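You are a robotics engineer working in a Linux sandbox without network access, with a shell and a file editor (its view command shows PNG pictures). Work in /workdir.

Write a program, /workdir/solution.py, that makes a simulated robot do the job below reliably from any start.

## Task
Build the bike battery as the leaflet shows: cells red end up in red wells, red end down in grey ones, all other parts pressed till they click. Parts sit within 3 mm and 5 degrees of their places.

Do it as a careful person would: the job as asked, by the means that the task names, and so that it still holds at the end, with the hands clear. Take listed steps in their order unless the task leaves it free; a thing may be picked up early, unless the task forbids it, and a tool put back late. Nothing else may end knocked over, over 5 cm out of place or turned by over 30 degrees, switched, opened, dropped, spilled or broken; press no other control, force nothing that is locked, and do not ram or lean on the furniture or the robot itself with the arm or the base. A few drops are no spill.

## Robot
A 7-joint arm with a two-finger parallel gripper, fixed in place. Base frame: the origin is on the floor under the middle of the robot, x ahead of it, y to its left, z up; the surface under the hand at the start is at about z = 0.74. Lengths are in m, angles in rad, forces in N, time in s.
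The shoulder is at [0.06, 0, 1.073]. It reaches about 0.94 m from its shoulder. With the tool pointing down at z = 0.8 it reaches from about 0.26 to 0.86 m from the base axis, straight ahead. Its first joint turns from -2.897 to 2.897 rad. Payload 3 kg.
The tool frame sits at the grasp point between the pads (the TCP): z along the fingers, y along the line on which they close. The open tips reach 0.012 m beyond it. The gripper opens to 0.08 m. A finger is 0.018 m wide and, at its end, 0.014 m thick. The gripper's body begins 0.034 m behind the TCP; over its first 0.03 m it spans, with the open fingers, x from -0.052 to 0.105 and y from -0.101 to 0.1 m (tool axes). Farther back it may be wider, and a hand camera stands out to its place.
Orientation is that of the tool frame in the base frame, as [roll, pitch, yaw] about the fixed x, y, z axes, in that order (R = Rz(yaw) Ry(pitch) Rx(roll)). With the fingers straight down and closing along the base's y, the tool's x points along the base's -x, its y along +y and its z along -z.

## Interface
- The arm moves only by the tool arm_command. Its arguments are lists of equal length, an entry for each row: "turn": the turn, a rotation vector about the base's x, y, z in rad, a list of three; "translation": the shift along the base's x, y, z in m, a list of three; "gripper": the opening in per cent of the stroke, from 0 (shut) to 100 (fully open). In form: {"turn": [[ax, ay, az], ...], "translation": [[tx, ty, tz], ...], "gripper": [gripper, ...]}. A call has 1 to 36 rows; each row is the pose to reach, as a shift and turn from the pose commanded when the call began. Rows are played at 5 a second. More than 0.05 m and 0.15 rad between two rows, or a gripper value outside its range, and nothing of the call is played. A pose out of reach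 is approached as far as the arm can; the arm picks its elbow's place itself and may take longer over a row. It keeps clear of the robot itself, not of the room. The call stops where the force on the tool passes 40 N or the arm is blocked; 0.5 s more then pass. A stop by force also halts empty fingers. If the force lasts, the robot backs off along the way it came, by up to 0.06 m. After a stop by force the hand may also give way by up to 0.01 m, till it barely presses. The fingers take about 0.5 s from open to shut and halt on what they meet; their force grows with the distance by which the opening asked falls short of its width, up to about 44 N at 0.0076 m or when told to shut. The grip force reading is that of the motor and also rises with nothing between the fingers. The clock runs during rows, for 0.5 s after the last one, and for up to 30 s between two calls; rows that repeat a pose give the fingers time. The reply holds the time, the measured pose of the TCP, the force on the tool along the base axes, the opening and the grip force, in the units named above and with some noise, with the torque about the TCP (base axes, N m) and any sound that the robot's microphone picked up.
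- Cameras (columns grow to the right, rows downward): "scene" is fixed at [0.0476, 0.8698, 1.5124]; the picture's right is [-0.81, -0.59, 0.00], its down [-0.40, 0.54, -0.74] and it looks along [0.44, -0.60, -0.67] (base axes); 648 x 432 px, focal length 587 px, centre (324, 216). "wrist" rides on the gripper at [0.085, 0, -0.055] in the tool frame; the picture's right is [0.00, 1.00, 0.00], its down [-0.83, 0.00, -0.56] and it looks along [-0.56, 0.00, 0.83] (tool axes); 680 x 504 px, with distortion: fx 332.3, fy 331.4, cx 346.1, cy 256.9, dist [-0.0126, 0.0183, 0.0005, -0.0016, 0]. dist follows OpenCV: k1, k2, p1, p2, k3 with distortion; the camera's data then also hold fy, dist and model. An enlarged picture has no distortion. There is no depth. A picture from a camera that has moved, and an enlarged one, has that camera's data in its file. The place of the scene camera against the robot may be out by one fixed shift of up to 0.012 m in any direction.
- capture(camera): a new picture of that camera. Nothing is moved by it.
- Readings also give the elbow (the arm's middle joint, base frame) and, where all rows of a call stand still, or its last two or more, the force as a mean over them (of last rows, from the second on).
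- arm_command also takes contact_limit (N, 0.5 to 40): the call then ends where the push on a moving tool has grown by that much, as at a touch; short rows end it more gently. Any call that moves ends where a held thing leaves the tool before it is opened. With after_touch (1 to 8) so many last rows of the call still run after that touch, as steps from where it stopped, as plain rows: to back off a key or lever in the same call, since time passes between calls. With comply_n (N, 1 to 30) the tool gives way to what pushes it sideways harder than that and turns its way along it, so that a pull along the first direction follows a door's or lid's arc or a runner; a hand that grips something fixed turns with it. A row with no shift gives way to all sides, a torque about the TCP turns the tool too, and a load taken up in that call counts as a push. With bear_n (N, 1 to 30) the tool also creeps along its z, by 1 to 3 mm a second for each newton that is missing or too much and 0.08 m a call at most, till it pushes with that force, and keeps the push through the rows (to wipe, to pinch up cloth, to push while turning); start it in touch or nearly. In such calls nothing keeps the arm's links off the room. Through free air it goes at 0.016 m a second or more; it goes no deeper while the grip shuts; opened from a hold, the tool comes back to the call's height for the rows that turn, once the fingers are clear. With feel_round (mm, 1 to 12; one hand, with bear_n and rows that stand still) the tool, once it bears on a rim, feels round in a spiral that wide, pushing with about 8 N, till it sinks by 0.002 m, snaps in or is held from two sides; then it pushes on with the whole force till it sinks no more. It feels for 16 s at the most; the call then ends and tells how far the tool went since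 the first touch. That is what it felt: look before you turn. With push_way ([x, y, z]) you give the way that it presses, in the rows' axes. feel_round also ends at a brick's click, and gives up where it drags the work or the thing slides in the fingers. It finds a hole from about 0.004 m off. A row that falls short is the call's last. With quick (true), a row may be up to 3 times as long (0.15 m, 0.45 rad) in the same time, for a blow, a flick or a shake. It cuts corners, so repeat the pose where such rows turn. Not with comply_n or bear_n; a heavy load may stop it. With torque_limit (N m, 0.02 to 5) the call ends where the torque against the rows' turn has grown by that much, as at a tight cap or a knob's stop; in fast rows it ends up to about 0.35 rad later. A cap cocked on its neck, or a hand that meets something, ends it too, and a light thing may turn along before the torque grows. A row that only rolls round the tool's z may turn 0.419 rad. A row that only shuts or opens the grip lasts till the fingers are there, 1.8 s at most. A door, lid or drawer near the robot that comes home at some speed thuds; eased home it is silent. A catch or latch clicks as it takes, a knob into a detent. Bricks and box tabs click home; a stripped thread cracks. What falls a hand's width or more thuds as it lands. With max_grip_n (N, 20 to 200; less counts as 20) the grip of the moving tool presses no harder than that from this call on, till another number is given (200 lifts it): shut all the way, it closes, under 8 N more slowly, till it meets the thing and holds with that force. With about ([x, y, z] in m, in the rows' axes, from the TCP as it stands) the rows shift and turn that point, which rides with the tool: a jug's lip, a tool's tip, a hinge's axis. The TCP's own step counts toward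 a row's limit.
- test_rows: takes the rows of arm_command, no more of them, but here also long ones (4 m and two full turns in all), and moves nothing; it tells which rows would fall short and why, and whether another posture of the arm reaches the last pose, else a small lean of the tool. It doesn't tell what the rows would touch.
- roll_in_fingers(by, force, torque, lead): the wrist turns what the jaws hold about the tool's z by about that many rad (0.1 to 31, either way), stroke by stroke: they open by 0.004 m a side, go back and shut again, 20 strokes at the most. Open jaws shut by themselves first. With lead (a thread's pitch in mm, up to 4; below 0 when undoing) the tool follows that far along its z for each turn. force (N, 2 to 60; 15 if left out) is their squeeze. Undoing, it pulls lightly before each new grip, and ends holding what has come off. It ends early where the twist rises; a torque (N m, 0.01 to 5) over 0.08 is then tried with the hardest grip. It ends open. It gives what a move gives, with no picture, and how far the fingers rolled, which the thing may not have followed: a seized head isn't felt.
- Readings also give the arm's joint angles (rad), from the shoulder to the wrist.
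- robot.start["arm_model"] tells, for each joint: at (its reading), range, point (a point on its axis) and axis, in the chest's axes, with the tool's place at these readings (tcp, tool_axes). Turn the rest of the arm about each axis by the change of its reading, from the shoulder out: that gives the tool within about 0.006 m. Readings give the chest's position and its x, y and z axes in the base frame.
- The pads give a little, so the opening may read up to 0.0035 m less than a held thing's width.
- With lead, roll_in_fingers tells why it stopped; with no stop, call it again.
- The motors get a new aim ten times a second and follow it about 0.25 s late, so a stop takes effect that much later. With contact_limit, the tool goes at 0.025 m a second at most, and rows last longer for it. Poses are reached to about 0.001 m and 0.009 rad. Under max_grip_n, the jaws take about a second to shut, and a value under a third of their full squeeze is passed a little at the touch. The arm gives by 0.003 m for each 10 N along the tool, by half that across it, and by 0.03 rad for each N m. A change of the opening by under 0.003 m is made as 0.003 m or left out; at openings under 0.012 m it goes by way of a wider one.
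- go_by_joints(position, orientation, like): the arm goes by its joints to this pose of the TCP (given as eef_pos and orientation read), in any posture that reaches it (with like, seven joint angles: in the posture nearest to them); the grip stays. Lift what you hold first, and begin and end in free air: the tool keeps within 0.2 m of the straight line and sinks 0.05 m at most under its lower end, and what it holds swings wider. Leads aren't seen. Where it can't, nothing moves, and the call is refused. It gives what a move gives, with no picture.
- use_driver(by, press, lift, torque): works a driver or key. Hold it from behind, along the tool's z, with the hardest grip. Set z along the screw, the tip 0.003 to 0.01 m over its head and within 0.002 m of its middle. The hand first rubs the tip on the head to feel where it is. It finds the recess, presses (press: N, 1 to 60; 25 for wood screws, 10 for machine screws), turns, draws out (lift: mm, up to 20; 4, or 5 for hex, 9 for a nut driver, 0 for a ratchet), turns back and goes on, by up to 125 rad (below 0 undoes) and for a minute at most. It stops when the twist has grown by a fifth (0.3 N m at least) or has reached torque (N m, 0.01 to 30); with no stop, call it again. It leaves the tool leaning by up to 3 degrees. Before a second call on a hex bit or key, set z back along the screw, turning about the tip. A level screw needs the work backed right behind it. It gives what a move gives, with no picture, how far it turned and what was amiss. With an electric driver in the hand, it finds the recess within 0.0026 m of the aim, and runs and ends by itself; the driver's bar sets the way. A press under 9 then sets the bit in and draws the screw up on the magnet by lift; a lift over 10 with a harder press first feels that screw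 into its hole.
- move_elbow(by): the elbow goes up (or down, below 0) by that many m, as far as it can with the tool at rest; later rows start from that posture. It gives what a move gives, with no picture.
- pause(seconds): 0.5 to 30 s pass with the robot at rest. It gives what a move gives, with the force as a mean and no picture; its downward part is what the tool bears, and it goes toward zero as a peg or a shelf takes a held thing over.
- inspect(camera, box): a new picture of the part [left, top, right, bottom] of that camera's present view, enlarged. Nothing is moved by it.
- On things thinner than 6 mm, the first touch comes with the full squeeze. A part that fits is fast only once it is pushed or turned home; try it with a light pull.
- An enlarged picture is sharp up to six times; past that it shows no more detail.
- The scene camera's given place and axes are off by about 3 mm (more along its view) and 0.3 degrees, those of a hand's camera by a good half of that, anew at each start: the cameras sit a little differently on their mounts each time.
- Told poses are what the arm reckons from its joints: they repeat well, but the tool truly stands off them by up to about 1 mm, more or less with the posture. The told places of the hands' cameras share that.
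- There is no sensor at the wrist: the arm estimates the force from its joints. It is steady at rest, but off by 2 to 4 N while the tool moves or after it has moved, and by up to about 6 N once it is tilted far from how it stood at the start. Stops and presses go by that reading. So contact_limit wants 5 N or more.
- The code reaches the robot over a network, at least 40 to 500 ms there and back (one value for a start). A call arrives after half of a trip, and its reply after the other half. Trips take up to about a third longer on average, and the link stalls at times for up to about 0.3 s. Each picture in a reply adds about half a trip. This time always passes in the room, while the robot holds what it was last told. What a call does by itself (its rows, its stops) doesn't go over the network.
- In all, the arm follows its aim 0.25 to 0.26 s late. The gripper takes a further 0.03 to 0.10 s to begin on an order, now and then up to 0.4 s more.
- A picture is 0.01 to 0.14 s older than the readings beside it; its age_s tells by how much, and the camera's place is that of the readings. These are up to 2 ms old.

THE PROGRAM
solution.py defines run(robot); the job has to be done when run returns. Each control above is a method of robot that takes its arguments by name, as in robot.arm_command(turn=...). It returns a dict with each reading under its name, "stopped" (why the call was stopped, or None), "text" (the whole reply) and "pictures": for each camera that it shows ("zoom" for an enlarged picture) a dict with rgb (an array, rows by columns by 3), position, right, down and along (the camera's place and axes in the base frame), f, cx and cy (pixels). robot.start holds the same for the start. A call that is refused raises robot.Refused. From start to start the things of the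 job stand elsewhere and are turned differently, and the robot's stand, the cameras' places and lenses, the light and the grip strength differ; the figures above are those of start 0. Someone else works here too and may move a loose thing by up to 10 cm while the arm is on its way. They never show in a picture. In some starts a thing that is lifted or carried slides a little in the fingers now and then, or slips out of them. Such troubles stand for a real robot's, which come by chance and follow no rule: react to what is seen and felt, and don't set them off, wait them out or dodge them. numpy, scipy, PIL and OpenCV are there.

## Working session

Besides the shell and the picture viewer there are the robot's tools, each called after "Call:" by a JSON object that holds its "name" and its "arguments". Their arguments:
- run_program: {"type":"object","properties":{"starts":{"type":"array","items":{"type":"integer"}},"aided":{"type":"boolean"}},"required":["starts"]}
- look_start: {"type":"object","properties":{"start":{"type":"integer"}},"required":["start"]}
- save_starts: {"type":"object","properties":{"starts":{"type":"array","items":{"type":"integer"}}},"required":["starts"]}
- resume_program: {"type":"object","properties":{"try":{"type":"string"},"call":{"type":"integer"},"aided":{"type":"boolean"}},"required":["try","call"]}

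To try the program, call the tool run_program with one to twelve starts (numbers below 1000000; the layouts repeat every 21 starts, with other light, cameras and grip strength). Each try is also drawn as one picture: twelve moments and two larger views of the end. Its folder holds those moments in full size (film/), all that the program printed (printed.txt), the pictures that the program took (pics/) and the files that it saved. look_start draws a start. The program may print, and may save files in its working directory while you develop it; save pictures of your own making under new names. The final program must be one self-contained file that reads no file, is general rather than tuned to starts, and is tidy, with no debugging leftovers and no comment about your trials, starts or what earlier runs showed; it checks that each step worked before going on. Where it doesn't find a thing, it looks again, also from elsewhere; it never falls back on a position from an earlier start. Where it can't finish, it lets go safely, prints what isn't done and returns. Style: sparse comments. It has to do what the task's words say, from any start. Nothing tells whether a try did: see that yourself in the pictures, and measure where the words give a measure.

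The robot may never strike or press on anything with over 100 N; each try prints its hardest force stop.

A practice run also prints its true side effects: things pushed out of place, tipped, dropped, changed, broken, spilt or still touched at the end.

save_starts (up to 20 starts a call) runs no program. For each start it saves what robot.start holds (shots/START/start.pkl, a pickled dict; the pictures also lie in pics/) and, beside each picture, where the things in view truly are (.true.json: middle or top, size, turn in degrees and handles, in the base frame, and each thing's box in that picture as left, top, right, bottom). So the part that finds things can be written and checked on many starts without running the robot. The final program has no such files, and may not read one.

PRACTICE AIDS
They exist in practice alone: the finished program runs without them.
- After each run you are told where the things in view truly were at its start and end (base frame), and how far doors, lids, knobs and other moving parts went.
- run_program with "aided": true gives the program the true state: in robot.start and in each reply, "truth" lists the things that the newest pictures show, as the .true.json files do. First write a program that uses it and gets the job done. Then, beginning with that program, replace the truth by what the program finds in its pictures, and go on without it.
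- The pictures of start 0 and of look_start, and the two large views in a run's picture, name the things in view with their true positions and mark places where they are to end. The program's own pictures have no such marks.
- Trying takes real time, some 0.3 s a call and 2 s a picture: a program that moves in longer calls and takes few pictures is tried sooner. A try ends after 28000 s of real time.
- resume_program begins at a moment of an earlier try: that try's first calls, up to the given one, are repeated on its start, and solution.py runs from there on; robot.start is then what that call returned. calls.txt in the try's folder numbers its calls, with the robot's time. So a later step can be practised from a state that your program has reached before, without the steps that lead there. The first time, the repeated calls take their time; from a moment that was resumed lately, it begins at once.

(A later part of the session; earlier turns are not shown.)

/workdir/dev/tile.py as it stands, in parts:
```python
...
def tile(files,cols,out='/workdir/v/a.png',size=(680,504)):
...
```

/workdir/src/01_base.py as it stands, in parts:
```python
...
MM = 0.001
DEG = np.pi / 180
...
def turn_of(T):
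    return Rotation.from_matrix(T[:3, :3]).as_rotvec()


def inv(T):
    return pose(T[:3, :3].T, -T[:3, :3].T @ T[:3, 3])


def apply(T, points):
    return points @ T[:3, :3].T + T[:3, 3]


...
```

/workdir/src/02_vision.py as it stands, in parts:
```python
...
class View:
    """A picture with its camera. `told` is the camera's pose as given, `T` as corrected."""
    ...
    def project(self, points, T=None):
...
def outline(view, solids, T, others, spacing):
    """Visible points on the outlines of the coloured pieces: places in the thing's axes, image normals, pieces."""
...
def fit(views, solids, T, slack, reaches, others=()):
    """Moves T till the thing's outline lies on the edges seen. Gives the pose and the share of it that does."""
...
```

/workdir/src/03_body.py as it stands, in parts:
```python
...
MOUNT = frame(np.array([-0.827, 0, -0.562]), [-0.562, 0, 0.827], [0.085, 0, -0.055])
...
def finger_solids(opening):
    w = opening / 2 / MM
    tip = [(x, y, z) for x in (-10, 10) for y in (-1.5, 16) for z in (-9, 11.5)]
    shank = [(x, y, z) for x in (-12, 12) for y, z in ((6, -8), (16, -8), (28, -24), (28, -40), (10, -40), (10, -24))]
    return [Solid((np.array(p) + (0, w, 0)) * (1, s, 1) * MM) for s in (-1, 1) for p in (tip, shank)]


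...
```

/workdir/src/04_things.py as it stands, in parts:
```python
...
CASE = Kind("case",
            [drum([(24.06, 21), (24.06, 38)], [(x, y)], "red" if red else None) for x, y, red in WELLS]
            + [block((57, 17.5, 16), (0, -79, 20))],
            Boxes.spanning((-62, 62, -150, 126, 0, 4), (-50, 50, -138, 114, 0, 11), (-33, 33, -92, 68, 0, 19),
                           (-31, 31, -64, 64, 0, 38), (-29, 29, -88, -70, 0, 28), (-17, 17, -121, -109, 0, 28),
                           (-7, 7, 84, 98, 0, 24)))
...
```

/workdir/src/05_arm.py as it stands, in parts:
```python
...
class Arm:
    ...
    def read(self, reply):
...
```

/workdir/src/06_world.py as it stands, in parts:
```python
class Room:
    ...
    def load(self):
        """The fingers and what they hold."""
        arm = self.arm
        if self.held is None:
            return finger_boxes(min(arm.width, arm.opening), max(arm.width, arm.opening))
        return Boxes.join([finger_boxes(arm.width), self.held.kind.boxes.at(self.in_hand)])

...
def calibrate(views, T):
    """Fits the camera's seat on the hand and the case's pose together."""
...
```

```bash
cd /workdir && cat src/05_arm.py src/06_world.py; cat dev/x_survey.py dev/x_cal.py dev/geo.py dev/tile.py
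```

```text
# ---------------------------------------------------------------- moving and looking

class Arm:
    """The robot's controls, in terms of poses."""

    def __init__(self, robot):
        self.robot = robot
        self.kin = Kinematics(robot.start)
        self.correction = np.eye(4)
        self.clicks = 0
        self.read(robot.start)
        self.aim = self.T
        self.opening = STROKE

    def read(self, reply):
        self.reply = reply
        self.T = pose(Rotation.from_euler("xyz", reply["orientation"]).as_matrix(), reply["eef_pos"])
        self.q = np.array(reply["joint angles"])
        self.width = reply["gripper_width"]
        self.force = np.array(reply.get("mean force", reply["wrist_force"]))
        self.stopped = reply["stopped"]
        self.clicks += "click" in reply["text"]

    def rows(self, poses):
        return dict(translation=[(T[:3, 3] - self.aim[:3, 3]).tolist() for T in poses],
                    turn=[turn_of(T @ inv(self.aim)).tolist() for T in poses],
                    gripper=[float(np.clip(100 * self.opening / STROKE, 0, 100))] * len(poses))

    def play(self, poses, loaded=False, **options):
        """Runs through the poses. False if the arm was stopped or fell short."""
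        while poses:
            count = 1
            while count < min(36, len(poses)) and apart(self.aim, poses[count])[1] < 2.6:
                count += 1
            chunk, poses = poses[:count], poses[count:]
            self.read(self.robot.arm_command(**self.rows(chunk), **options))
            off, turned = apart(self.T, chunk[-1])
            if self.stopped or not loaded and (off > 3 * MM or turned > 2 * DEG):
                self.aim = self.T
                return False
            self.aim = chunk[-1]
        return True

    def straight(self, T, step=0.03, hold=0, **options):
        far, turned = apart(self.aim, T)
        count = int(max(1, np.ceil(far / step), np.ceil(turned / 0.12)))
        return self.play([between(self.aim, T, (i + 1) / count) for i in range(count)] + [T] * hold, **options)

    def along(self, path, step=0.04):
        """Follows a densely sampled path, easing in and out."""
        cost = np.cumsum([0] + [max(far / step, turned / 0.13) for far, turned in map(apart, path, path[1:])])
        count = int(np.ceil(cost[-1])) + 2
        pace = np.minimum(np.minimum(np.arange(count), np.arange(count)[::-1]) + 1, 2)
        marks = np.interp(np.cumsum(pace) / pace.sum() * cost[-1], cost, np.arange(len(path)))
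        first = np.minimum(marks.astype(int), len(path) - 2)
        return self.play([between(path[i], path[i + 1], m - i) for i, m in zip(first, marks)])

    def by_joints(self, T, q):
        try:
            self.read(self.robot.go_by_joints(position=T[:3, 3].tolist(), like=q.tolist(),
                                              orientation=Rotation.from_matrix(T[:3, :3]).as_euler("xyz").tolist()))
        except self.robot.Refused:
            return False
        far, turned = apart(self.T, T)
        there = far < 3 * MM and turned < 2 * DEG
        self.aim = T if there else self.T
        return there and not self.stopped

    def set_opening(self, opening, rows=2):
        self.opening = opening
        return self.play([self.aim] * rows, loaded=True)

    def view(self, picture):
        view = View(picture, self.correction)
        view.hand = self.T
        view.hidden = [(finger_solids(self.width), self.T)]
        return view

    def capture(self):
        return self.view(self.robot.capture(camera="wrist")["pictures"]["wrist"])

    def camera(self, T):
        """The view that the wrist camera would have with the tool at T, without its picture."""
        view = View(self.robot.start["pictures"]["wrist"])
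        view.T = T @ MOUNT @ self.correction
        view.hidden = [(finger_solids(self.width), T)]
        return view

    def zoom(self, points, border=0.015):
        """An enlarged picture of the given points and a border round them."""
        camera = self.camera(self.T)
        pixels = camera.project(points)
        low, high = pixels.min(0), pixels.max(0)
        room = high - low + 2 * border * camera.f[0] / max(camera.depth(points).mean(), 0.05)
        half = np.clip((room / camera.size).max(), 0.2, 1) * camera.size / 2
        middle = np.clip((low + high) / 2, half, camera.size - half)
        box = np.clip(np.r_[middle - half, middle + half].round(), 0, np.tile(camera.size, 2))
        return self.view(self.robot.inspect(camera="wrist", box=[int(b) for b in box])["pictures"]["zoom"])


class Room:
    """What stands on the table, and ways for the arm between it."""

    def __init__(self, arm):
        self.arm, self.kin = arm, arm.kin
        self.table = 0.74
        self.things = []
        self.walls = []
        self.held = None
        self.in_hand = np.eye(4)

    def obstacles(self, but=()):
        return Boxes.join([t.boxes() for t in self.things if t is not self.held and t not in but] + self.walls)

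    def gaps(self, boxes, poses, obstacles, table=True):
        """The free room round the boxes at each of the poses."""
        placed = boxes.at(poses)
        gaps = placed.gaps(obstacles)
        if table:
            gaps = np.minimum(gaps, placed.lowest() - placed.margin - self.table)
        return gaps.reshape(-1, len(boxes.middle)).min(1)

    def arm_gaps(self, q, obstacles, fingers):
        forearm, wrist, tool = self.kin.frames(q)
        return np.min([self.gaps(FOREARM, forearm, obstacles), self.gaps(WRIST, wrist, obstacles),
                       self.gaps(Boxes.join([PALM, fingers]), tool, obstacles)], 0)

    def load(self):
        """The fingers and what they hold."""
        arm = self.arm
        if self.held is None:
            return finger_boxes(min(arm.width, arm.opening), max(arm.width, arm.opening))
        return Boxes.join([finger_boxes(arm.width), self.held.kind.boxes.at(self.in_hand)])

    def raised(self, q, up, back):
        T = self.kin.frames(q)[2, 0]
        inward = unit((self.kin.shoulder - T[:3, 3]) * (1, 1, 0))
        return q if up == back == 0 else self.kin.solve(shift(up * Z + back * inward) @ T, q)

    def route(self, goal):
        """Postures to pass on the way to a goal posture: the lowest way that keeps well clear of everything."""
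        start, obstacles, load = self.arm.q, self.obstacles(), self.load()
        heights = self.kin.frames([start, goal])[2, :, 2, 3]
        ends = np.clip(self.arm_gaps([start, goal], obstacles, load), -1, 0.025) - 0.002
        best, best_gap = None, -1
        for level, back in ((0, 0), (0.14, 0), (0.19, 0), (0.19, 0.04), (0.25, 0), (0.25, 0.06), (0.33, 0.06), (0.25, 0.14),
                            (0.4, 0.14)):
            stops = [self.raised(q, max(0, self.table + level - z), back) for q, z in zip((start, goal), heights)]
            if stops[0] is None or stops[1] is None:
                continue
            stops = [start] + stops + [goal]
            path = self.through(stops, 0.04)
            places = self.kin.frames(path)[2, :, :3, 3]
            wanted = np.min([np.full(len(path), 0.023)]
                            + [e + 0.15 * np.linalg.norm(places - places[k], axis=1) for e, k in zip(ends, (0, -1))], 0)
            gap = (self.arm_gaps(path, obstacles, load) - wanted).min()
            if gap >= 0:
                return stops
            if gap > best_gap:
                best, best_gap = stops, gap
        return best if best_gap > -0.012 else None

    @staticmethod
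    def through(stops, step):
        legs = [np.linspace(a, b, int(np.abs(b - a).max() / step) + 2)[1:] for a, b in zip(stops, stops[1:])]
        return np.vstack([stops[0]] + legs)

    def travel(self, T, q=None):
        arm = self.arm
        q = self.kin.solve(T) if q is None else q
        for attempt in range(3):
            stops = None if q is None else self.route(q)
            if stops is None:
                raise Trouble("no clear way to a pose")
            path = list(self.kin.frames(self.through(stops, 0.02))[2])
            path[0] = arm.aim
            if attempt == 0:
                there = arm.along(path)
            else:
                there = all(arm.by_joints(self.kin.frames(s)[2, 0], s) for s in stops[1:])
            if arm.stopped:
                raise Trouble(f"the arm was stopped on its way ({arm.stopped})")
            if there:
                swing = np.abs(arm.q - q)[3:].max()
                if swing < 0.25 or arm.by_joints(T, q):
                    return
        raise Trouble("the arm did not reach a pose")

    def viewpoint(self, eye, target, down):
        """A tool pose and posture from which the camera looks from near the eye at the target."""
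        obstacles, load = self.obstacles(), self.load()
        inward = unit((self.kin.shoulder - eye) * (1, 1, 0))
        for back in np.arange(0, 0.4, 0.04):
            found = []
            for roll in np.arange(-180, 180, 15) * DEG:
                at = eye + back * inward * (1 if np.hypot(*eye[:2]) > 0.45 else -1)
                T = frame(down, target - at, at) @ turn(Z * roll) @ inv(MOUNT)
                q = self.kin.solve(T)
                if q is not None and T[2, 2] < -0.4 and self.arm_gaps(q, obstacles, load)[0] > 0.025:
                    found.append((self.kin.strain(q) + 0.5 * roll ** 2, T, q))
            found = [f for f in found if f[0] < 2]
            if found:
                return min(found, key=lambda f: f[0])[1:]
        raise Trouble("no place to look from")


def level_map(views, name, origin, extent, z, step):
    """Colour scores of the views on a level grid round a pose (view, x, y); nan where a view does not see."""
    xs, ys = (np.arange(-e, e + step / 2, step) for e in extent)
    grid = apply(origin, np.stack(np.meshgrid(xs, ys, [0.0], indexing="ij"), -1)[:, :, 0])
    grid[..., 2] = z
    maps = []
    for view in views:
        pixels = view.project(grid).astype(np.float32)
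        seen = cv2.remap(view.free(), pixels[..., 0], pixels[..., 1], cv2.INTER_NEAREST) > 0
        score = cv2.remap(view.score(name), pixels[..., 0], pixels[..., 1], cv2.INTER_LINEAR) / np.float32(255)
        maps.append(np.where(seen & (view.depth(grid) > 0.05), score, np.nan))
    return np.array(maps), grid


def find_case(view, table):
    """The case, by the chequer of its red wells."""
    step = 3 * MM
    centre = view.on_level([view.c], table)[0]
    red, grid = level_map([view], "red", shift(centre), (0.5, 0.5), table + 0.033, step)
    red = cv2.blur(np.nan_to_num(red[0]), (7, 7))
    best = []
    for yaw in np.arange(0, 360, 6) * DEG:
        R = turn(Z * yaw)
        at = [np.roll(red, -np.round(apply(R, np.array([x, y, 0]) * MM)[:2] / step).astype(int), (0, 1)) for x, y, _ in WELLS]
        reds = np.array([a for a, w in zip(at, WELLS) if w[2]])
        score = reds.min(0) + reds.mean(0) - 2 * np.mean([a for a, w in zip(at, WELLS) if not w[2]], 0)
        i = np.unravel_index(score.argmax(), score.shape)
        best.append((score[i], shift(*grid[i][:2], table) @ R))
    score, T = max(best, key=lambda b: b[0])
    if score < 0.4:
        return None
    T, share = fit([view], CASE.solids, T, (0.02, 0.02, 0, 0, 0, 0.2), np.array([7, 5, 3, 3, 2]) * MM)
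    return T if share > 0.35 else None


def calibrate(views, T):
    """Fits the camera's seat on the hand and the case's pose together."""
    correction, total = np.eye(4), np.zeros(12)
    slack = np.array([0.02, 0.02, 0.02, 0, 0, 0.1] + [0.003] * 3 + [0.005] * 3)
    share = 0
    for reach in np.array([6, 5, 3, 2, 1.2, 0.8, 0.6, 0.5]) * MM:
        seen = [(v, m) for v in views for m in [measure(v, CASE.solids, T, (), reach)] if m]

        def misses(x):
            moved, seat = nudged(T, x[:6]), nudged(correction, x[6:])
            return np.concatenate([((v.project(apply(moved, m[0]), v.told @ seat) * m[1]).sum(1) - m[2]) * m[4] for v, m in seen])

        weights = np.concatenate([m[3] for _, m in seen])
        x, left = solve(misses, weights, slack, total, max(reach / 4, 0.15 * MM))
        T, correction, total = nudged(T, x[:6]), nudged(correction, x[6:]), total + x
        for view in views:
            view.T = view.told @ correction
        share = np.mean((weights > 0.2) & (np.abs(left) < 0.4 * MM))
    return T, correction, share


import pickle, time
np.set_printoptions(precision=3, suppress=True, linewidth=200)
def run(robot):
    arm = Arm(robot); room = Room(arm)
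    log = []
    def keep(tag, v):
        log.append((tag, {k: getattr(v, k) for k in ('rgb','size','f','c','dist','told','T','hand')}, arm.width)); return v
    scene = View(robot.start["pictures"]["scene"])
    aim = scene.on_level([scene.c], room.table)[0]
    out = unit((aim - room.kin.shoulder) * (1, 1, 0))
    eye = room.kin.shoulder * (1, 1, 0) + 0.33 * out + Z * (room.table + 0.42)
    room.travel(*room.viewpoint(eye, aim, out))
    v = keep('first', arm.capture())
    B = find_case(v, room.table)
    print('case', B[:3, 3], turn_of(B) / DEG, arm.q)
    room.things.append(Thing(CASE, B))
    room.walls = [Boxes.spanning((230, 600, -330, 330, 0, 150), (300, 600, -330, 330, 0, 330)).at(B)]
    views = []
    mid = apply(B, Z * 0.035)
    for yaw, tilt in ((-70, 0), (0, 0), (0, -30), (90, 0), (180, 0), (180, -35)):
        T = shift(mid) @ pose(B[:3, :3]) @ turn(Z * yaw * DEG) @ frame(Y, -Z) @ turn(Y * tilt * DEG * (1 if yaw == 180 else -1)) @ shift(0, 0, -0.13)
        q = room.kin.solve(T)
        if q is None or room.kin.strain(q) > 2: print('skip', yaw, tilt); continue
        room.travel(T, q)
        print(yaw, tilt, (arm.T[:3, 3] - T[:3, 3]) / MM, turn_of(arm.T @ inv(T)) / DEG, arm.q - q)
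        views.append(keep('cal', arm.zoom(apply(B, CASE.points), 0.01)))
        print('   mount', (inv(arm.T) @ views[-1].told)[:3, 3] / MM, turn_of(inv(arm.T @ MOUNT) @ views[-1].told) / DEG)
    t = time.time()
    B, arm.correction, share = calibrate(views, B)
    print('cal', B[:3, 3] / MM, turn_of(B) / DEG, arm.correction[:3, 3] / MM, turn_of(arm.correction) / DEG, share, time.time() - t)
    for v in views: print('   view', (fit([v], CASE.solids, B, (.01, .01, 0, 0, 0, 0), [1 * MM, .5 * MM])[0] - B)[:2, 3] / MM)
    room.table = B[2, 3]
    for ex, ey, tx, ty, s in [(140, 330, 20, 400, -1), (100, 80, 0, 150, -1), (100, -80, 0, -150, -1), (140, -330, 20, -400, -1),
                           (-200, -400, 50, -400, 1), (-200, -140, 50, -140, 1), (-200, 140, 50, 140, 1), (-200, 400, 50, 400, 1)]:
        T, q = room.viewpoint(apply(B, np.array([ex, ey, 420]) * MM), apply(B, np.array([tx, ty, 0]) * MM), s * B[:3, 0])
        room.travel(T, q)
        print('survey', apply(inv(B), (T @ MOUNT)[:3, 3]), q, np.abs(arm.q - q).max().round(2), arm.reply['time'])
        keep('survey', arm.capture())
    pickle.dump((B, arm.correction, log), open('log.pkl', 'wb'))
import pickle, time
np.set_printoptions(precision=2, suppress=True, linewidth=200)
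def run(robot):
    arm = Arm(robot); room = Room(arm)
    log = []
    scene = View(robot.start["pictures"]["scene"])
    aim = scene.on_level([scene.c], room.table)[0]
    out = unit((aim - room.kin.shoulder) * (1, 1, 0))
    eye = room.kin.shoulder * (1, 1, 0) + 0.33 * out + Z * (room.table + 0.42)
    room.travel(*room.viewpoint(eye, aim, out))
    B = find_case(arm.capture(), room.table)
    room.things.append(Thing(CASE, B))
    room.walls = [Boxes.spanning((230, 600, -330, 330, 0, 150), (300, 600, -330, 330, 0, 330)).at(B)]
    mid = apply(B, Z * 0.035)
    for yaw in (-70, 0, 90, 180):
      for tilt, off in ((0,(0,0,-0.13)),(0,(0.0,0.1,-0.13)),(0,(0.0,-0.1,-0.13)),(0,(0.1,0,-0.11)),(0,(-0.04,0,-0.2)),(-30,(0,0,-0.13)),(25,(0,0,-0.13))):
        T = shift(mid) @ pose(B[:3, :3]) @ turn(Z * yaw * DEG) @ frame(Y, -Z) @ turn(Y * tilt * DEG) @ shift(*off)
        q = room.kin.solve(T)
        if q is None or room.kin.strain(q) > 2 or room.arm_gaps(q, room.obstacles(), room.load())[0] < 0.02: print('skip', yaw, tilt); continue
        room.travel(T, q); T0 = arm.T
        arm.read(robot.pause(seconds=1.0)); T1 = arm.T
        v = arm.zoom(apply(B, CASE.points), 0.01)
        print(yaw, tilt, 'err', (T0[:3, 3] - T[:3, 3]) / MM, (T1[:3, 3] - T[:3, 3]) / MM, turn_of(T0 @ inv(T)) / DEG, turn_of(T1 @ inv(T)) / DEG, 'cam-tool', (v.told - T1 @ MOUNT)[:3, 3] / MM, turn_of(v.told @ inv(T1 @ MOUNT)) / DEG, 'fk-tool', (room.kin.frames(arm.q)[2,0]-T1)[:3,3]/MM)
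        log.append(({k: getattr(v, k) for k in ('rgb','size','f','c','dist','told','T','hand')}, T, arm.q))
    print(robot.inspect(camera='wrist', box=[0,0,100,100]).keys(), robot.capture(camera='wrist')['text'])
    pickle.dump((B, log), open('log.pkl', 'wb'))
exec(open('/workdir/src/01_base.py').read()); exec(open('/workdir/src/02_vision.py').read())
import pickle, glob, sys
sys.path.insert(0,'/workdir/dev')
from tile import tile
np.set_printoptions(precision=3,suppress=True,linewidth=200)
MOUNT=frame(np.array([-0.827,0,-0.562]),[-0.562,0,0.827],[0.085,0,-0.055])
def fingers(w):
    out=[]
    for s in (-1,1):
        out+=[Solid(np.array([[x,s*(w/2+y),z] for x in (-10.5,10.5) for y in (-2,17) for z in (-10,13)])*MM),
              Solid(np.array([[x,s*(w/2+y),z] for x in (-13,13) for y,z in ((5,-8),(17,-8),(28,-24),(28,-40),(10,-40),(10,-24))])*MM)]
    return out
F80=fingers(80)
def load(n,corr=np.eye(4)):
    p=pickle.load(open(n+'.pkl','rb')); p['rgb']=np.ascontiguousarray(cv2.imread(n+'.png')[:,:,::-1]); v=View(p,corr); v.name=n.split('/')[-1]
    v.hidden=[(F80,v.told@inv(MOUNT))]; return v
def draw(v,solids,T,others=(),reach=None):
    im=np.ascontiguousarray(v.rgb[:,:,::-1]).copy()
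    pts,n,k=outline(v,solids,T,others,3)
    for u in v.project(apply(T,pts)): cv2.circle(im,tuple(np.int32(u*16)),12,(255,255,0),-1,cv2.LINE_AA,4)
    return im
def shapefit(views,make,x0,T,slack,xs,reaches,cal=None,pv=0):
    """fits shape parameters x (mm), pose, optionally camera correction and per view shifts"""
    x0=np.array(x0,float); xs=np.array(xs,float); D=np.eye(4) if cal is None else cal; n=len(x0); sh=np.zeros((len(views),3))
    for reach in reaches:
        S=make(x0); dS=[make(x0+np.eye(n)[i]*0.01) for i in range(n)]
        seen=[]
        for iv,v in enumerate(views):
            if cal is not None: v.T=shift(sh[iv])@v.told@D
            m=measure(v,S,T,(),reach)
            if not m: continue
            allp=np.vstack([s.points for s in S if s.colour]); dall=np.stack([(np.vstack([s.points for s in d if s.colour])-allp)/1e-5 for d in dS],-1) if n else np.zeros((len(allp),3,0))
            sc=max(v.depth(T[:3,3]),0.03)/v.f[0]
            _,_,piece=outline(v,S,T,(),max(2.5,0.5*MM/sc))
            own=np.concatenate([np.full(len(s.points),k) for k,s in enumerate(S) if s.colour])
            d=np.linalg.norm(m[0][:,None]-allp[None],axis=2)+(piece[:,None]!=own[None])*1
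            i0=d.argmin(1); a=allp[i0]; e=m[0]-a; f=allp[None]-a[:,None]
            L=np.linalg.norm(f,axis=2)+1e-12
            bad=np.linalg.norm(e,axis=1)[:,None]+d-L+(L<1e-9); i1=bad.argmin(1); t=(np.linalg.norm(e,axis=1)/L[np.arange(len(i1)),i1]).clip(0,1)[:,None,None]
            seen.append((iv,v,m,dall[i0]*(1-t)+dall[i1]*t))
        def misses(x):
            M=nudged(T,x[:6]); Dx=D@nudged(np.eye(4),x[6:12])
            return np.concatenate([((v.project(apply(M,m[0]+dp@x[12:12+n]),(shift(sh[iv]+x[12+n+3*iv:15+n+3*iv])@v.told@Dx) if cal is not None else None)*m[1]).sum(1)-m[2])*m[4] for iv,v,m,dp in seen])
        w=np.concatenate([m[3] for _,_,m,_ in seen])
        sl=np.r_[slack,([0.003]*3+[0.005]*3) if cal is not None else [0]*6,xs*MM,[pv]*(3*len(views))]
        x,left=solve(misses,w,sl,np.r_[np.zeros(12+n),sh.ravel()],max(reach/4,1e-4))
        T=nudged(T,x[:6]); D=D@nudged(np.eye(4),x[6:12]); x0=x0+x[12:12+n]/MM; sh+=x[12+n:].reshape(-1,3)
    k=w>0.2
    print('pose',T[:3,3]*1000,Rotation.from_matrix(T[:3,:3]).as_euler('xyz',degrees=True),'x',x0,'found',k.mean().round(2),'mad mm',(np.median(np.abs(left[k]))/MM).round(3))
    if cal is not None: print('cal',D[:3,3]*1000,turn_of(D)/DEG)
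    return x0,T,D
def rect(v,T,xr,yr,z,res):
    xs=np.arange(xr[0],xr[1],res); ys=np.arange(yr[0],yr[1],res)
    G=np.stack(list(np.meshgrid(xs,ys,indexing='ij'))+[np.full((len(xs),len(ys)),z)],-1)*MM
    u=v.project(apply(T,G)).astype(np.float32)
    return cv2.remap(v.rgb,u[...,0],u[...,1],cv2.INTER_CUBIC), v.inside(u).all()
def gridded(im,xr,yr,res,step=5,gamma=1):
    im=np.ascontiguousarray((255*(im[:,:,::-1]/255.)**gamma).astype(np.uint8)); ov=im.copy()
    for x in range(int(np.ceil(xr[0]/step))*step,int(xr[1]),step):
        r=int(round((x-xr[0])/res)); cv2.line(ov,(0,r),(9999,r),(255,255,0),1); cv2.putText(im,str(x),(0,r-2),0,0.4,(255,0,255),1)
    for y in range(int(np.ceil(yr[0]/step))*step,int(yr[1]),step):
        c=int(round((y-yr[0])/res)); cv2.line(ov,(c,0),(c,9999),(255,255,0),1); cv2.putText(im,str(y),(c+1,12),0,0.4,(255,0,255),1)
    return cv2.addWeighted(im,0.75,ov,0.25,0)
def sweep(V,T,xr,yr,zs,res=0.2):
    out=[]
    for z in zs:
        G=[]
        for v in V:
            im,ok=rect(v,T,xr,yr,z,res)
            if ok and not covered(v,apply(T,np.array([[np.mean(xr),np.mean(yr),z]])*MM))[0]:
                g=ndimage.gaussian_gradient_magnitude(np.log(im.mean(2)+10),1.0); g-=g.mean(); G.append((g/np.linalg.norm(g)).ravel())
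        G=np.array(G); out.append(((G@G.T).sum()-len(G))/max(1,len(G)*(len(G)-1)))
    out=np.array(out); pk=[i for i in range(1,len(zs)-1) if out[i]>=out[i-1] and out[i]>=out[i+1]]
    return sorted([(round(float(out[i]),2),round(float(zs[i]),2)) for i in pk],reverse=True)[:4]
import sys, cv2, numpy as np, os
def tile(files,cols,out='/workdir/v/a.png',size=(680,504)):
    ims=[]
    for f in files:
        im=cv2.imread(f) if isinstance(f,str) else f
        im=cv2.resize(im,size,interpolation=cv2.INTER_AREA if im.shape[1]>size[0] else cv2.INTER_CUBIC)
        if isinstance(f,str): cv2.putText(im,os.path.basename(f)[:-4],(4,16),0,0.55,(255,0,255),2)
        ims.append(im)
    while len(ims)%cols: ims.append(np.zeros_like(ims[0]))
    cv2.imwrite(out,np.vstack([np.hstack(ims[i:i+cols]) for i in range(0,len(ims),cols)]))
if __name__=='__main__':
    w=int(sys.argv[3])
    tile(sys.argv[4:],int(sys.argv[2]),'/workdir/v/'+sys.argv[1]+'.png',(w,w*504//680))
```

View /workdir/start0/pics/000_scene.png

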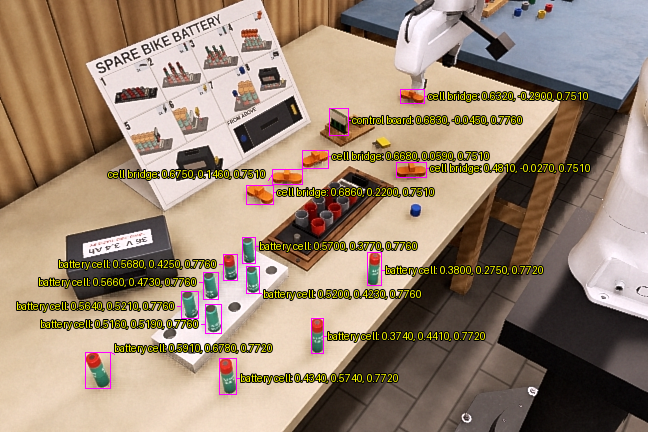

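```bash
cd /workdir && ls runs runs/007_start1 runs/006_start0 runs/006_start0/pics; cat runs/007_start1/printed.txt; cat shots/1/pics/*scene.true.json | head -80
```

```text
runs:
002_start0
003_start0
004_start0
005_start0
006_start0
007_start1

runs/006_start0:
calls.txt
film
film.png
log.pkl
pics
printed.txt
solution.py

runs/006_start0/pics:
000_scene.json
000_scene.png
000_wrist.json
000_wrist.png
002_wrist.json
002_wrist.png
005_zoom.json
005_zoom.png
007_zoom.json
007_zoom.png
010_zoom.json
010_zoom.png
012_zoom.json
012_zoom.png
015_zoom.json
015_zoom.png
019_zoom.json
019_zoom.png
022_wrist.json
022_wrist.png
024_wrist.json
024_wrist.png
027_wrist.json
027_wrist.png
029_wrist.json
029_wrist.png
033_wrist.json
033_wrist.png
036_wrist.json
036_wrist.png
038_wrist.json
038_wrist.png
042_wrist.json
042_wrist.png

runs/007_start1:
calls.txt
film
film.png
log.pkl
pics
printed.txt
solution.py
-70 0 err [ 0.76  0.1  -0.3 ] [ 0.66  0.2  -0.5 ] [-0.12 -0.01  0.08] [-0.12 -0.01  0.19] cam-tool [0.95 0.17 0.17] [ 0.07  0.03 -0.02] fk-tool [0.3  0.68 0.41]
-70 0 err [0.75 0.61 0.  ] [0.25 0.41 0.  ] [ 0.25 -0.01  0.08] [ 0.29 -0.12  0.08] cam-tool [0.99 0.01 0.16] [0.03 0.06 0.05] fk-tool [0.12 0.02 0.39]
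-70 0 err [ 0.27  0.1  -0.4 ] [-0.03 -0.1  -0.5 ] [-0.04 -0.23  0.08] [-0.08 -0.12  0.08] cam-tool [1.2  0.06 0.17] [0.07 0.07 0.05] fk-tool [-0.06 -0.23 -0.4 ]
-70 0 err [ 0.15 -0.   -0.4 ] [ 0.15 -0.3  -0.3 ] [-0.14  0.05 -0.15] [-0.1  -0.06 -0.15] cam-tool [ 0.82 -0.28  0.27] [0.1  0.03 0.08] fk-tool [0.12 0.08 0.3 ]
-70 0 err [ 0.02 -0.49 -0.  ] [ 0.12 -0.29 -0.2 ] [ 0.14 -0.05 -0.04] [ 0.14 -0.05 -0.04] cam-tool [ 0.67 -0.19  0.33] [0.02 0.   0.06] fk-tool [-0.39  0.17  0.06]
-70 -30 err [-0.18  0.4   0.32] [-0.08  0.1   0.22] [-0.1   0.21  0.23] [-0.1   0.21  0.23] cam-tool [1.23 0.08 0.11] [ 0.04  0.1  -0.05] fk-tool [ 0.01  0.34 -0.08]
-70 25 err [ 0.33 -0.05  0.08] [ 0.33  0.05 -0.12] [-0.05  0.07  0.11] [ 0.06  0.11 -0.  ] cam-tool [0.97 0.12 0.04] [0.04 0.02 0.11] fk-tool [ 0.08 -0.68 -0.23]
0 0 err [0.36 0.1  0.5 ] [0.26 0.   0.4 ] [ 0.02 -0.29 -0.14] [-0.02 -0.17 -0.37] cam-tool [ 0.66 -0.37  0.26] [ 0.14 -0.05  0.12] fk-tool [-0.16 -0.25 -0.34]
0 0 err [ 0.14  0.8  -0.5 ] [ 0.24  0.4  -0.2 ] [-0.09 -0.17 -0.37] [-0.02 -0.17 -0.37] cam-tool [ 0.66 -0.57  0.26] [ 0.14 -0.03  0.12] fk-tool [0.05 0.09 0.17]
0 0 err [ 0.18 -0.2   0.  ] [ 0.18  0.   -0.1 ] [ 0.03 -0.11 -0.02] [-0.09  0.   -0.02] cam-tool [ 0.8  -0.22  0.3 ] [ 0.13 -0.02 -0.02] fk-tool [-0.28  0.46  0.  ]
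0 0 err [0.16 0.29 0.2 ] [ 0.46 -0.01  0.1 ] [-0.09 -0.11 -0.14] [-0.09  0.   -0.02] cam-tool [ 1.2  -0.22 -0.1 ] [ 0.1 -0.  -0. ] fk-tool [0.05 0.14 0.12]
0 0 err [ 0.16 -0.05 -0.  ] [-0.14 -0.05 -0.2 ] [-0.09  0.   -0.02] [-0.09  0.   -0.02] cam-tool [ 1.   -0.12  0.3 ] [ 0.11 -0.01  0.  ] fk-tool [-0.26  0.7   0.24]
0 -30 err [ 0.36 -0.47  1.02] [ 0.16 -0.27  0.72] [-0.08  0.03  0.06] [-0.08  0.09  0.06] cam-tool [ 1.   -0.13 -0.09] [0.05 0.03 0.04] fk-tool [ 0.38 -0.67 -0.02]
0 25 err [-0.38  0.27  0.08] [-0.38  0.47 -0.12] [-0.08  0.1  -0.1 ] [-0.08  0.1  -0.1 ] cam-tool [ 1.25 -0.18  0.24] [0.1  0.06 0.05] fk-tool [ 0.22 -0.95 -0.77]
90 0 err [-0.04 -0.2  -0.3 ] [-0.14  0.1   0.  ] [-0.   -0.21  0.06] [-0.   -0.09 -0.06] cam-tool [ 1.17 -0.4   0.5 ] [0.09 0.01 0.07] fk-tool [-0.36 -0.27 -0.09]
90 0 err [-0.04 -0.21 -0.3 ] [ 0.06 -0.21 -0.2 ] [-0.11  0.03 -0.12] [-0.11  0.09 -0.12] cam-tool [ 1.08 -0.21  0.03] [0.07 0.03 0.01] fk-tool [-0.52 -0.08 -0.54]
90 0 err [-0.44 -0.48 -0.1 ] [-0.44 -0.48  0.  ] [ 0.17  0.09 -0.  ] [ 0.17  0.02 -0.  ] cam-tool [ 0.78 -0.14  0.16] [ 0.13 -0.01  0.05] fk-tool [-0.39  0.11 -0.73]
90 0 err [-0.22  0.    0.  ] [-0.12  0.3  -0.1 ] [-0.11 -0.09  0.17] [-0.23  0.02  0.17] cam-tool [ 1.23 -0.42 -0.04] [0.17 0.04 0.1 ] fk-tool [-0.62 -0.58 -0.45]
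90 0 err [0.01 0.4  0.6 ] [0.11 0.   0.3 ] [-0.29 -0.02  0.06] [-0.29 -0.02  0.06] cam-tool [ 0.74 -0.48  0.38] [0.14 0.02 0.08] fk-tool [-0.44 -0.36 -0.36]
90 -30 err [-0.06 -0.8  -0.18] [ 0.04 -0.3   0.12] [ 0.08  0.03 -0.21] [ 0.02 -0.03 -0.25] cam-tool [1.06 0.01 0.41] [0.06 0.09 0.12] fk-tool [-0.3  -0.02 -0.21]
90 25 err [ 0.8  -0.34  0.98] [ 0.6  -0.34  0.78] [ 0.19 -0.34 -0.19] [ 0.19 -0.29 -0.1 ] cam-tool [ 1.09 -0.22 -0.29] [0.15 0.09 0.02] fk-tool [-0.42  0.35 -0.83]
180 0 err [-0.24  0.    0.3 ] [-0.24  0.    0.1 ] [ 0.09 -0.17 -0.05] [ 0.02 -0.11 -0.28] cam-tool [ 1.01 -0.17  0.33] [0.07 0.04 0.11] fk-tool [ 0.13 -0.59  0.45]
180 0 err [-0.72 -0.5   0.  ] [-0.92  0.   -0.3 ] [ 0.09 -0.17 -0.28] [ 0.02 -0.11 -0.28] cam-tool [ 1.61 -0.07  0.23] [0.06 0.05 0.1 ] fk-tool [ 0.06  0.08 -0.15]
180 0 err [-0.16  0.2   0.3 ] [-0.16  0.1   0.2 ] [-0.09 -0.11 -0.28] [ 0.02 -0.11 -0.28] cam-tool [ 1.41 -0.17  0.13] [0.08 0.05 0.11] fk-tool [ 0.36 -0.24 -0.35]
180 0 err [ 0.06 -0.28 -0.6 ] [-0.04  0.12 -0.4 ] [ 0.09  0.11 -0.05] [-0.02  0.   -0.05] cam-tool [ 1.3  -0.15  0.2 ] [0.12 0.1  0.03] fk-tool [-0.02 -0.87 -0.73]
180 0 err [ 0.06  0.06 -0.1 ] [ 0.16  0.06 -0.1 ] [-0.09  0.   -0.16] [-0.21  0.12 -0.16] cam-tool [ 0.89 -0.16  0.47] [0.12 0.01 0.03] fk-tool [-0.1  -0.11 -0.23]
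180 -30 err [0.26 0.48 0.72] [-0.04  0.48 -0.18] [-0.08 -0.21  0.11] [-0.08 -0.32  0.11] cam-tool [ 1.22 -0.19 -0.1 ] [0.1  0.1  0.04] fk-tool [ 0.45 -0.2   0.32]
180 25 err [-0.3  -0.26 -0.32] [-0.5  -0.06 -0.22] [ 0.19  0.13 -0.07] [0.19 0.13 0.04] cam-tool [1.01 0.11 0.26] [ 0.05 -0.   -0.01] fk-tool [ 0.74 -0.53  0.11]
dict_keys(['stopped', 'text', '5.06 times; it has an f, cx and cy of its own', 'pictures']) taken
{"time_s": 0.0, "things": [{"name": "battery cell", "centre": [0.553, 0.599, 0.772], "size": [0.018, 0.018, 0.065], "yaw": 93.0, "tilt": 0, "foot_top_z": [0.74, 0.805], "box": [226, 80, 236, 105]}, {"name": "battery cell", "centre": [0.63, 0.611, 0.772], "size": [0.018, 0.018, 0.065], "yaw": -87.0, "tilt": 0, "foot_top_z": [0.74, 0.805], "box": [249, 69, 258, 93]}, {"name": "battery cell", "centre": [0.536, 0.471, 0.776], "size": [0.018, 0.018, 0.065], "yaw": -17.0, "tilt": 180, "foot_top_z": [0.744, 0.809], "box": [245, 104, 254, 123]}, {"name": "battery cell", "centre": [0.584, 0.47, 0.776], "size": [0.018, 0.018, 0.065], "yaw": 20.0, "tilt": 180, "foot_top_z": [0.744, 0.809], "box": [262, 97, 271, 117]}, {"name": "battery cell", "centre": [0.388, 0.344, 0.772], "size": [0.018, 0.018, 0.065], "yaw": 96.0, "tilt": 0, "foot_top_z": [0.74, 0.805], "box": [216, 155, 228, 181]}, {"name": "battery cell", "centre": [0.583, 0.422, 0.776], "size": [0.018, 0.018, 0.065], "yaw": 94.0, "tilt": 180, "foot_top_z": [0.744, 0.809], "box": [272, 107, 281, 126]}, {"name": "battery cell", "centre": [0.534, 0.375, 0.776], "size": [0.018, 0.018, 0.065], "yaw": 131.0, "tilt": 180, "foot_top_z": [0.744, 0.809], "box": [265, 123, 274, 143]}, {"name": "battery cell", "centre": [0.582, 0.374, 0.776], "size": [0.018, 0.018, 0.065], "yaw": 168.0, "tilt": 0, "foot_top_z": [0.744, 0.809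], "box": [282, 116, 291, 136]}, {"name": "battery cell", "centre": [0.46, 0.17, 0.772], "size": [0.018, 0.018, 0.065], "yaw": 175.0, "tilt": 0, "foot_top_z": [0.74, 0.805], "box": [287, 185, 297, 212]}, {"name": "battery cell", "centre": [0.581, 0.326, 0.776], "size": [0.018, 0.018, 0.065], "yaw": -118.0, "tilt": 180, "foot_top_z": [0.744, 0.809], "box": [293, 126, 302, 146]}, {"name": "cell bridge", "centre": [0.72, 0.078, 0.751], "size": [0.024, 0.062, 0.023], "yaw": 128.0, "tilt": 0, "foot_top_z": [0.74, 0.763], "box": [404, 172, 418, 194]}, {"name": "cell bridge", "centre": [0.755, -0.134, 0.751], "size": [0.024, 0.062, 0.023], "yaw": 165.0, "tilt": 0, "foot_top_z": [0.74, 0.763], "box": [481, 220, 505, 244]}, {"name": "cell bridge", "centre": [0.415, 0.036, 0.751], "size": [0.024, 0.062, 0.023], "yaw": -98.0, "tilt": 0, "foot_top_z": [0.74, 0.763], "box": [297, 246, 326, 266]}, {"name": "cell bridge", "centre": [0.441, -0.196, 0.751], "size": [0.024, 0.062, 0.023], "yaw": -176.0, "tilt": 0, "foot_top_z": [0.74, 0.763], "box": [385, 317, 415, 347]}, {"name": "cell bridge", "centre": [0.475, -0.331, 0.751], "size": [0.024, 0.062, 0.023], "yaw": 19.0, "tilt": 0, "foot_top_z": [0.74, 0.763], "box": [452, 365, 490, 394]}, {"name": "control board", "centre": [0.582, -0.126, 0.776], "size": [0.01, 0.05, 0.056], "yaw": -117.0, "tilt": 0, "foot_top_z": [0.748, 0.804], "box": [418, 246, 448, 268]}]}
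```

```bash
cd /workdir && cat > dev/common.py <<'EOF'
import glob, pickle, sys, time
for f in sorted(glob.glob('/workdir/src/0*.py')): exec(compile(open(f).read(), f, 'exec'))
sys.path.insert(0,'/workdir/dev')
from tile import tile
np.set_printoptions(precision=2,suppress=True,linewidth=200)
def mkview(d, width=0.08):
    v = View.__new__(View); v.__dict__.update(d); v.scores = {}; v.hidden=[(finger_solids(width), v.hand)]
    return v
def draw(v,solids,T,others=(),im=None,col=(255,255,0)):
    if im is None: im=np.ascontiguousarray(v.rgb[:,:,::-1]).copy()
    pts,n,k=outline(v,solids,T,others,3)
    for u in v.project(apply(T,pts)): cv2.circle(im,tuple(np.int32(u*16)),12,col,-1,cv2.LINE_AA,4)
    return im
EOF
cat > dev/g5.py <<'EOF'
exec(open('/workdir/dev/common.py').read())
B0, log = pickle.load(open('/workdir/runs/007_start1/log.pkl','rb'))
for mode in ('told','hand','cmd'):
    V=[]
    for d,T,q in log:
        v=mkview(d)
        if mode=='hand': v.told=v.hand@MOUNT
        if mode=='cmd': v.told=T@MOUNT
        v.T=v.told; V.append(v)
    B,C,share=calibrate(V,B0)
    print(mode,B[:3,3]/MM,turn_of(B)/DEG,'corr',C[:3,3]/MM,turn_of(C)/DEG,share)
    R=[]
    for v in V:
        T,s=fit([v],CASE.solids,B,(.01,.01,0,0,0,0.1),[1.5*MM,1*MM,.5*MM])
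        R.append(np.r_[(T-B)[:2,3]/MM,turn_of(T@inv(B))[2]/DEG])
    R=np.array(R); print(R.T); print('std',R.std(0))
EOF
python3 dev/g5.py
```

```text
told [540.25 142.42 739.95] [0.   0.   0.06] corr [ 1.1  -0.56 -1.56] [ 0.09 -0.05 -0.14] 0.6701622477245746
[[-0.14  0.14 -0.02  0.01 -0.1   0.09  0.07 -0.02 -0.09  0.12 -0.16  0.06 -0.06 -0.06  0.11  0.05 -0.38 -0.   -0.08 -0.08  0.11 -0.12 -0.01  0.39  0.05 -0.15  0.07 -0.29]
 [ 0.17  0.09  0.03  0.11  0.01 -0.05  0.02 -0.1  -0.13  0.15 -0.2   0.05 -0.42  0.2   0.2   0.01  0.08 -0.02  0.16  0.41 -0.06 -0.2   0.03 -0.15 -0.1   0.1   0.03  0.27]
 [ 0.01  0.07 -0.    0.04 -0.01  0.    0.02 -0.02  0.    0.01 -0.02  0.01 -0.03  0.02  0.03  0.02  0.05  0.03 -0.   -0.01  0.04  0.05  0.03  0.07  0.1   0.01  0.06  0.02]]
std [0.14 0.16 0.03]
hand [539.32 142.19 739.91] [0.   0.   0.01] corr [ 1.19 -1.   -1.84] [-0.04 -0.06 -0.13] 0.6716791979949874
[[ 0.03  0.18  0.06  0.15  0.22  0.23  0.13 -0.04 -0.17 -0.08 -0.06 -0.03  0.08 -0.17 -0.04  0.03 -0.16  0.08  0.21  0.25  0.2   0.12 -0.11 -0.1   0.2  -0.07  0.18 -0.36]
 [ 0.06  0.4  -0.06 -0.16  0.34 -0.03  0.01 -0.09 -0.    0.03  0.02 -0.03 -0.21  0.32  0.26  0.13 -0.02 -0.07  0.25 -0.27 -0.2   0.08  0.07  0.04 -0.05 -0.08  0.29  0.17]
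 [ 0.07 -0.01  0.04 -0.   -0.02  0.07 -0.06 -0.04 -0.08  0.07  0.09  0.06  0.02  0.    0.01  0.03  0.04 -0.03 -0.03 -0.02  0.06 -0.05 -0.05 -0.03  0.06  0.01  0.05  0.07]]
std [0.15 0.17 0.05]
cmd [539.37 142.29 739.45] [0.  0.  0.1] corr [ 0.96 -1.18 -1.34] [-0.02 -0.03 -0.05] 0.5180516137548676
[[-0.7  -0.59  0.04 -0.09 -0.1   0.38 -0.16 -0.84 -0.24 -0.05 -0.72  0.13 -0.37  0.2  -0.08  0.31  0.35  0.68 -0.1  -0.08 -0.85  0.05 -0.03  0.1  -0.24  0.03 -1.59  0.5 ]
 [-0.25 -0.71 -0.26  0.15 -0.02 -0.25 -0.17 -0.23 -0.54  0.26 -0.04  0.26 -0.03 -0.25  0.11  0.76  0.13  0.37  1.15  0.11 -0.51 -0.02  0.03 -0.1  -0.12  0.57  0.06 -0.23]
 [-0.26 -0.29 -0.25 -0.01 -0.13 -0.28 -0.22  0.17  0.14 -0.06 -0.15 -0.08 -0.24 -0.06 -0.07 -0.03 -0.2  -0.34 -0.21  0.11 -0.01  0.05  0.05  0.09 -0.07  0.05 -0.32 -0.14]]
std [0.47 0.38 0.15]
```

```bash
cd /workdir && python3 - <<'EOF'
import sys; sys.path.insert(0,'dev')
from tile import tile
import cv2,pickle
ims=[]
for s in range(20):
    st=pickle.load(open(f'shots/{s}/start.pkl','rb'))
    im=st['pictures']['scene']['rgb'][:,:,::-1].copy(); cv2.putText(im,str(s),(5,30),0,1,(255,0,255),2); ims.append(im)
tile(ims,4,'v/a.png',(486,324))
EOF
python3 dev/tile.py b 3 620 runs/006_start0/pics/0{02,22,24,27,29,33,36,38,42}_wrist.png
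```

```text
(no output)
```

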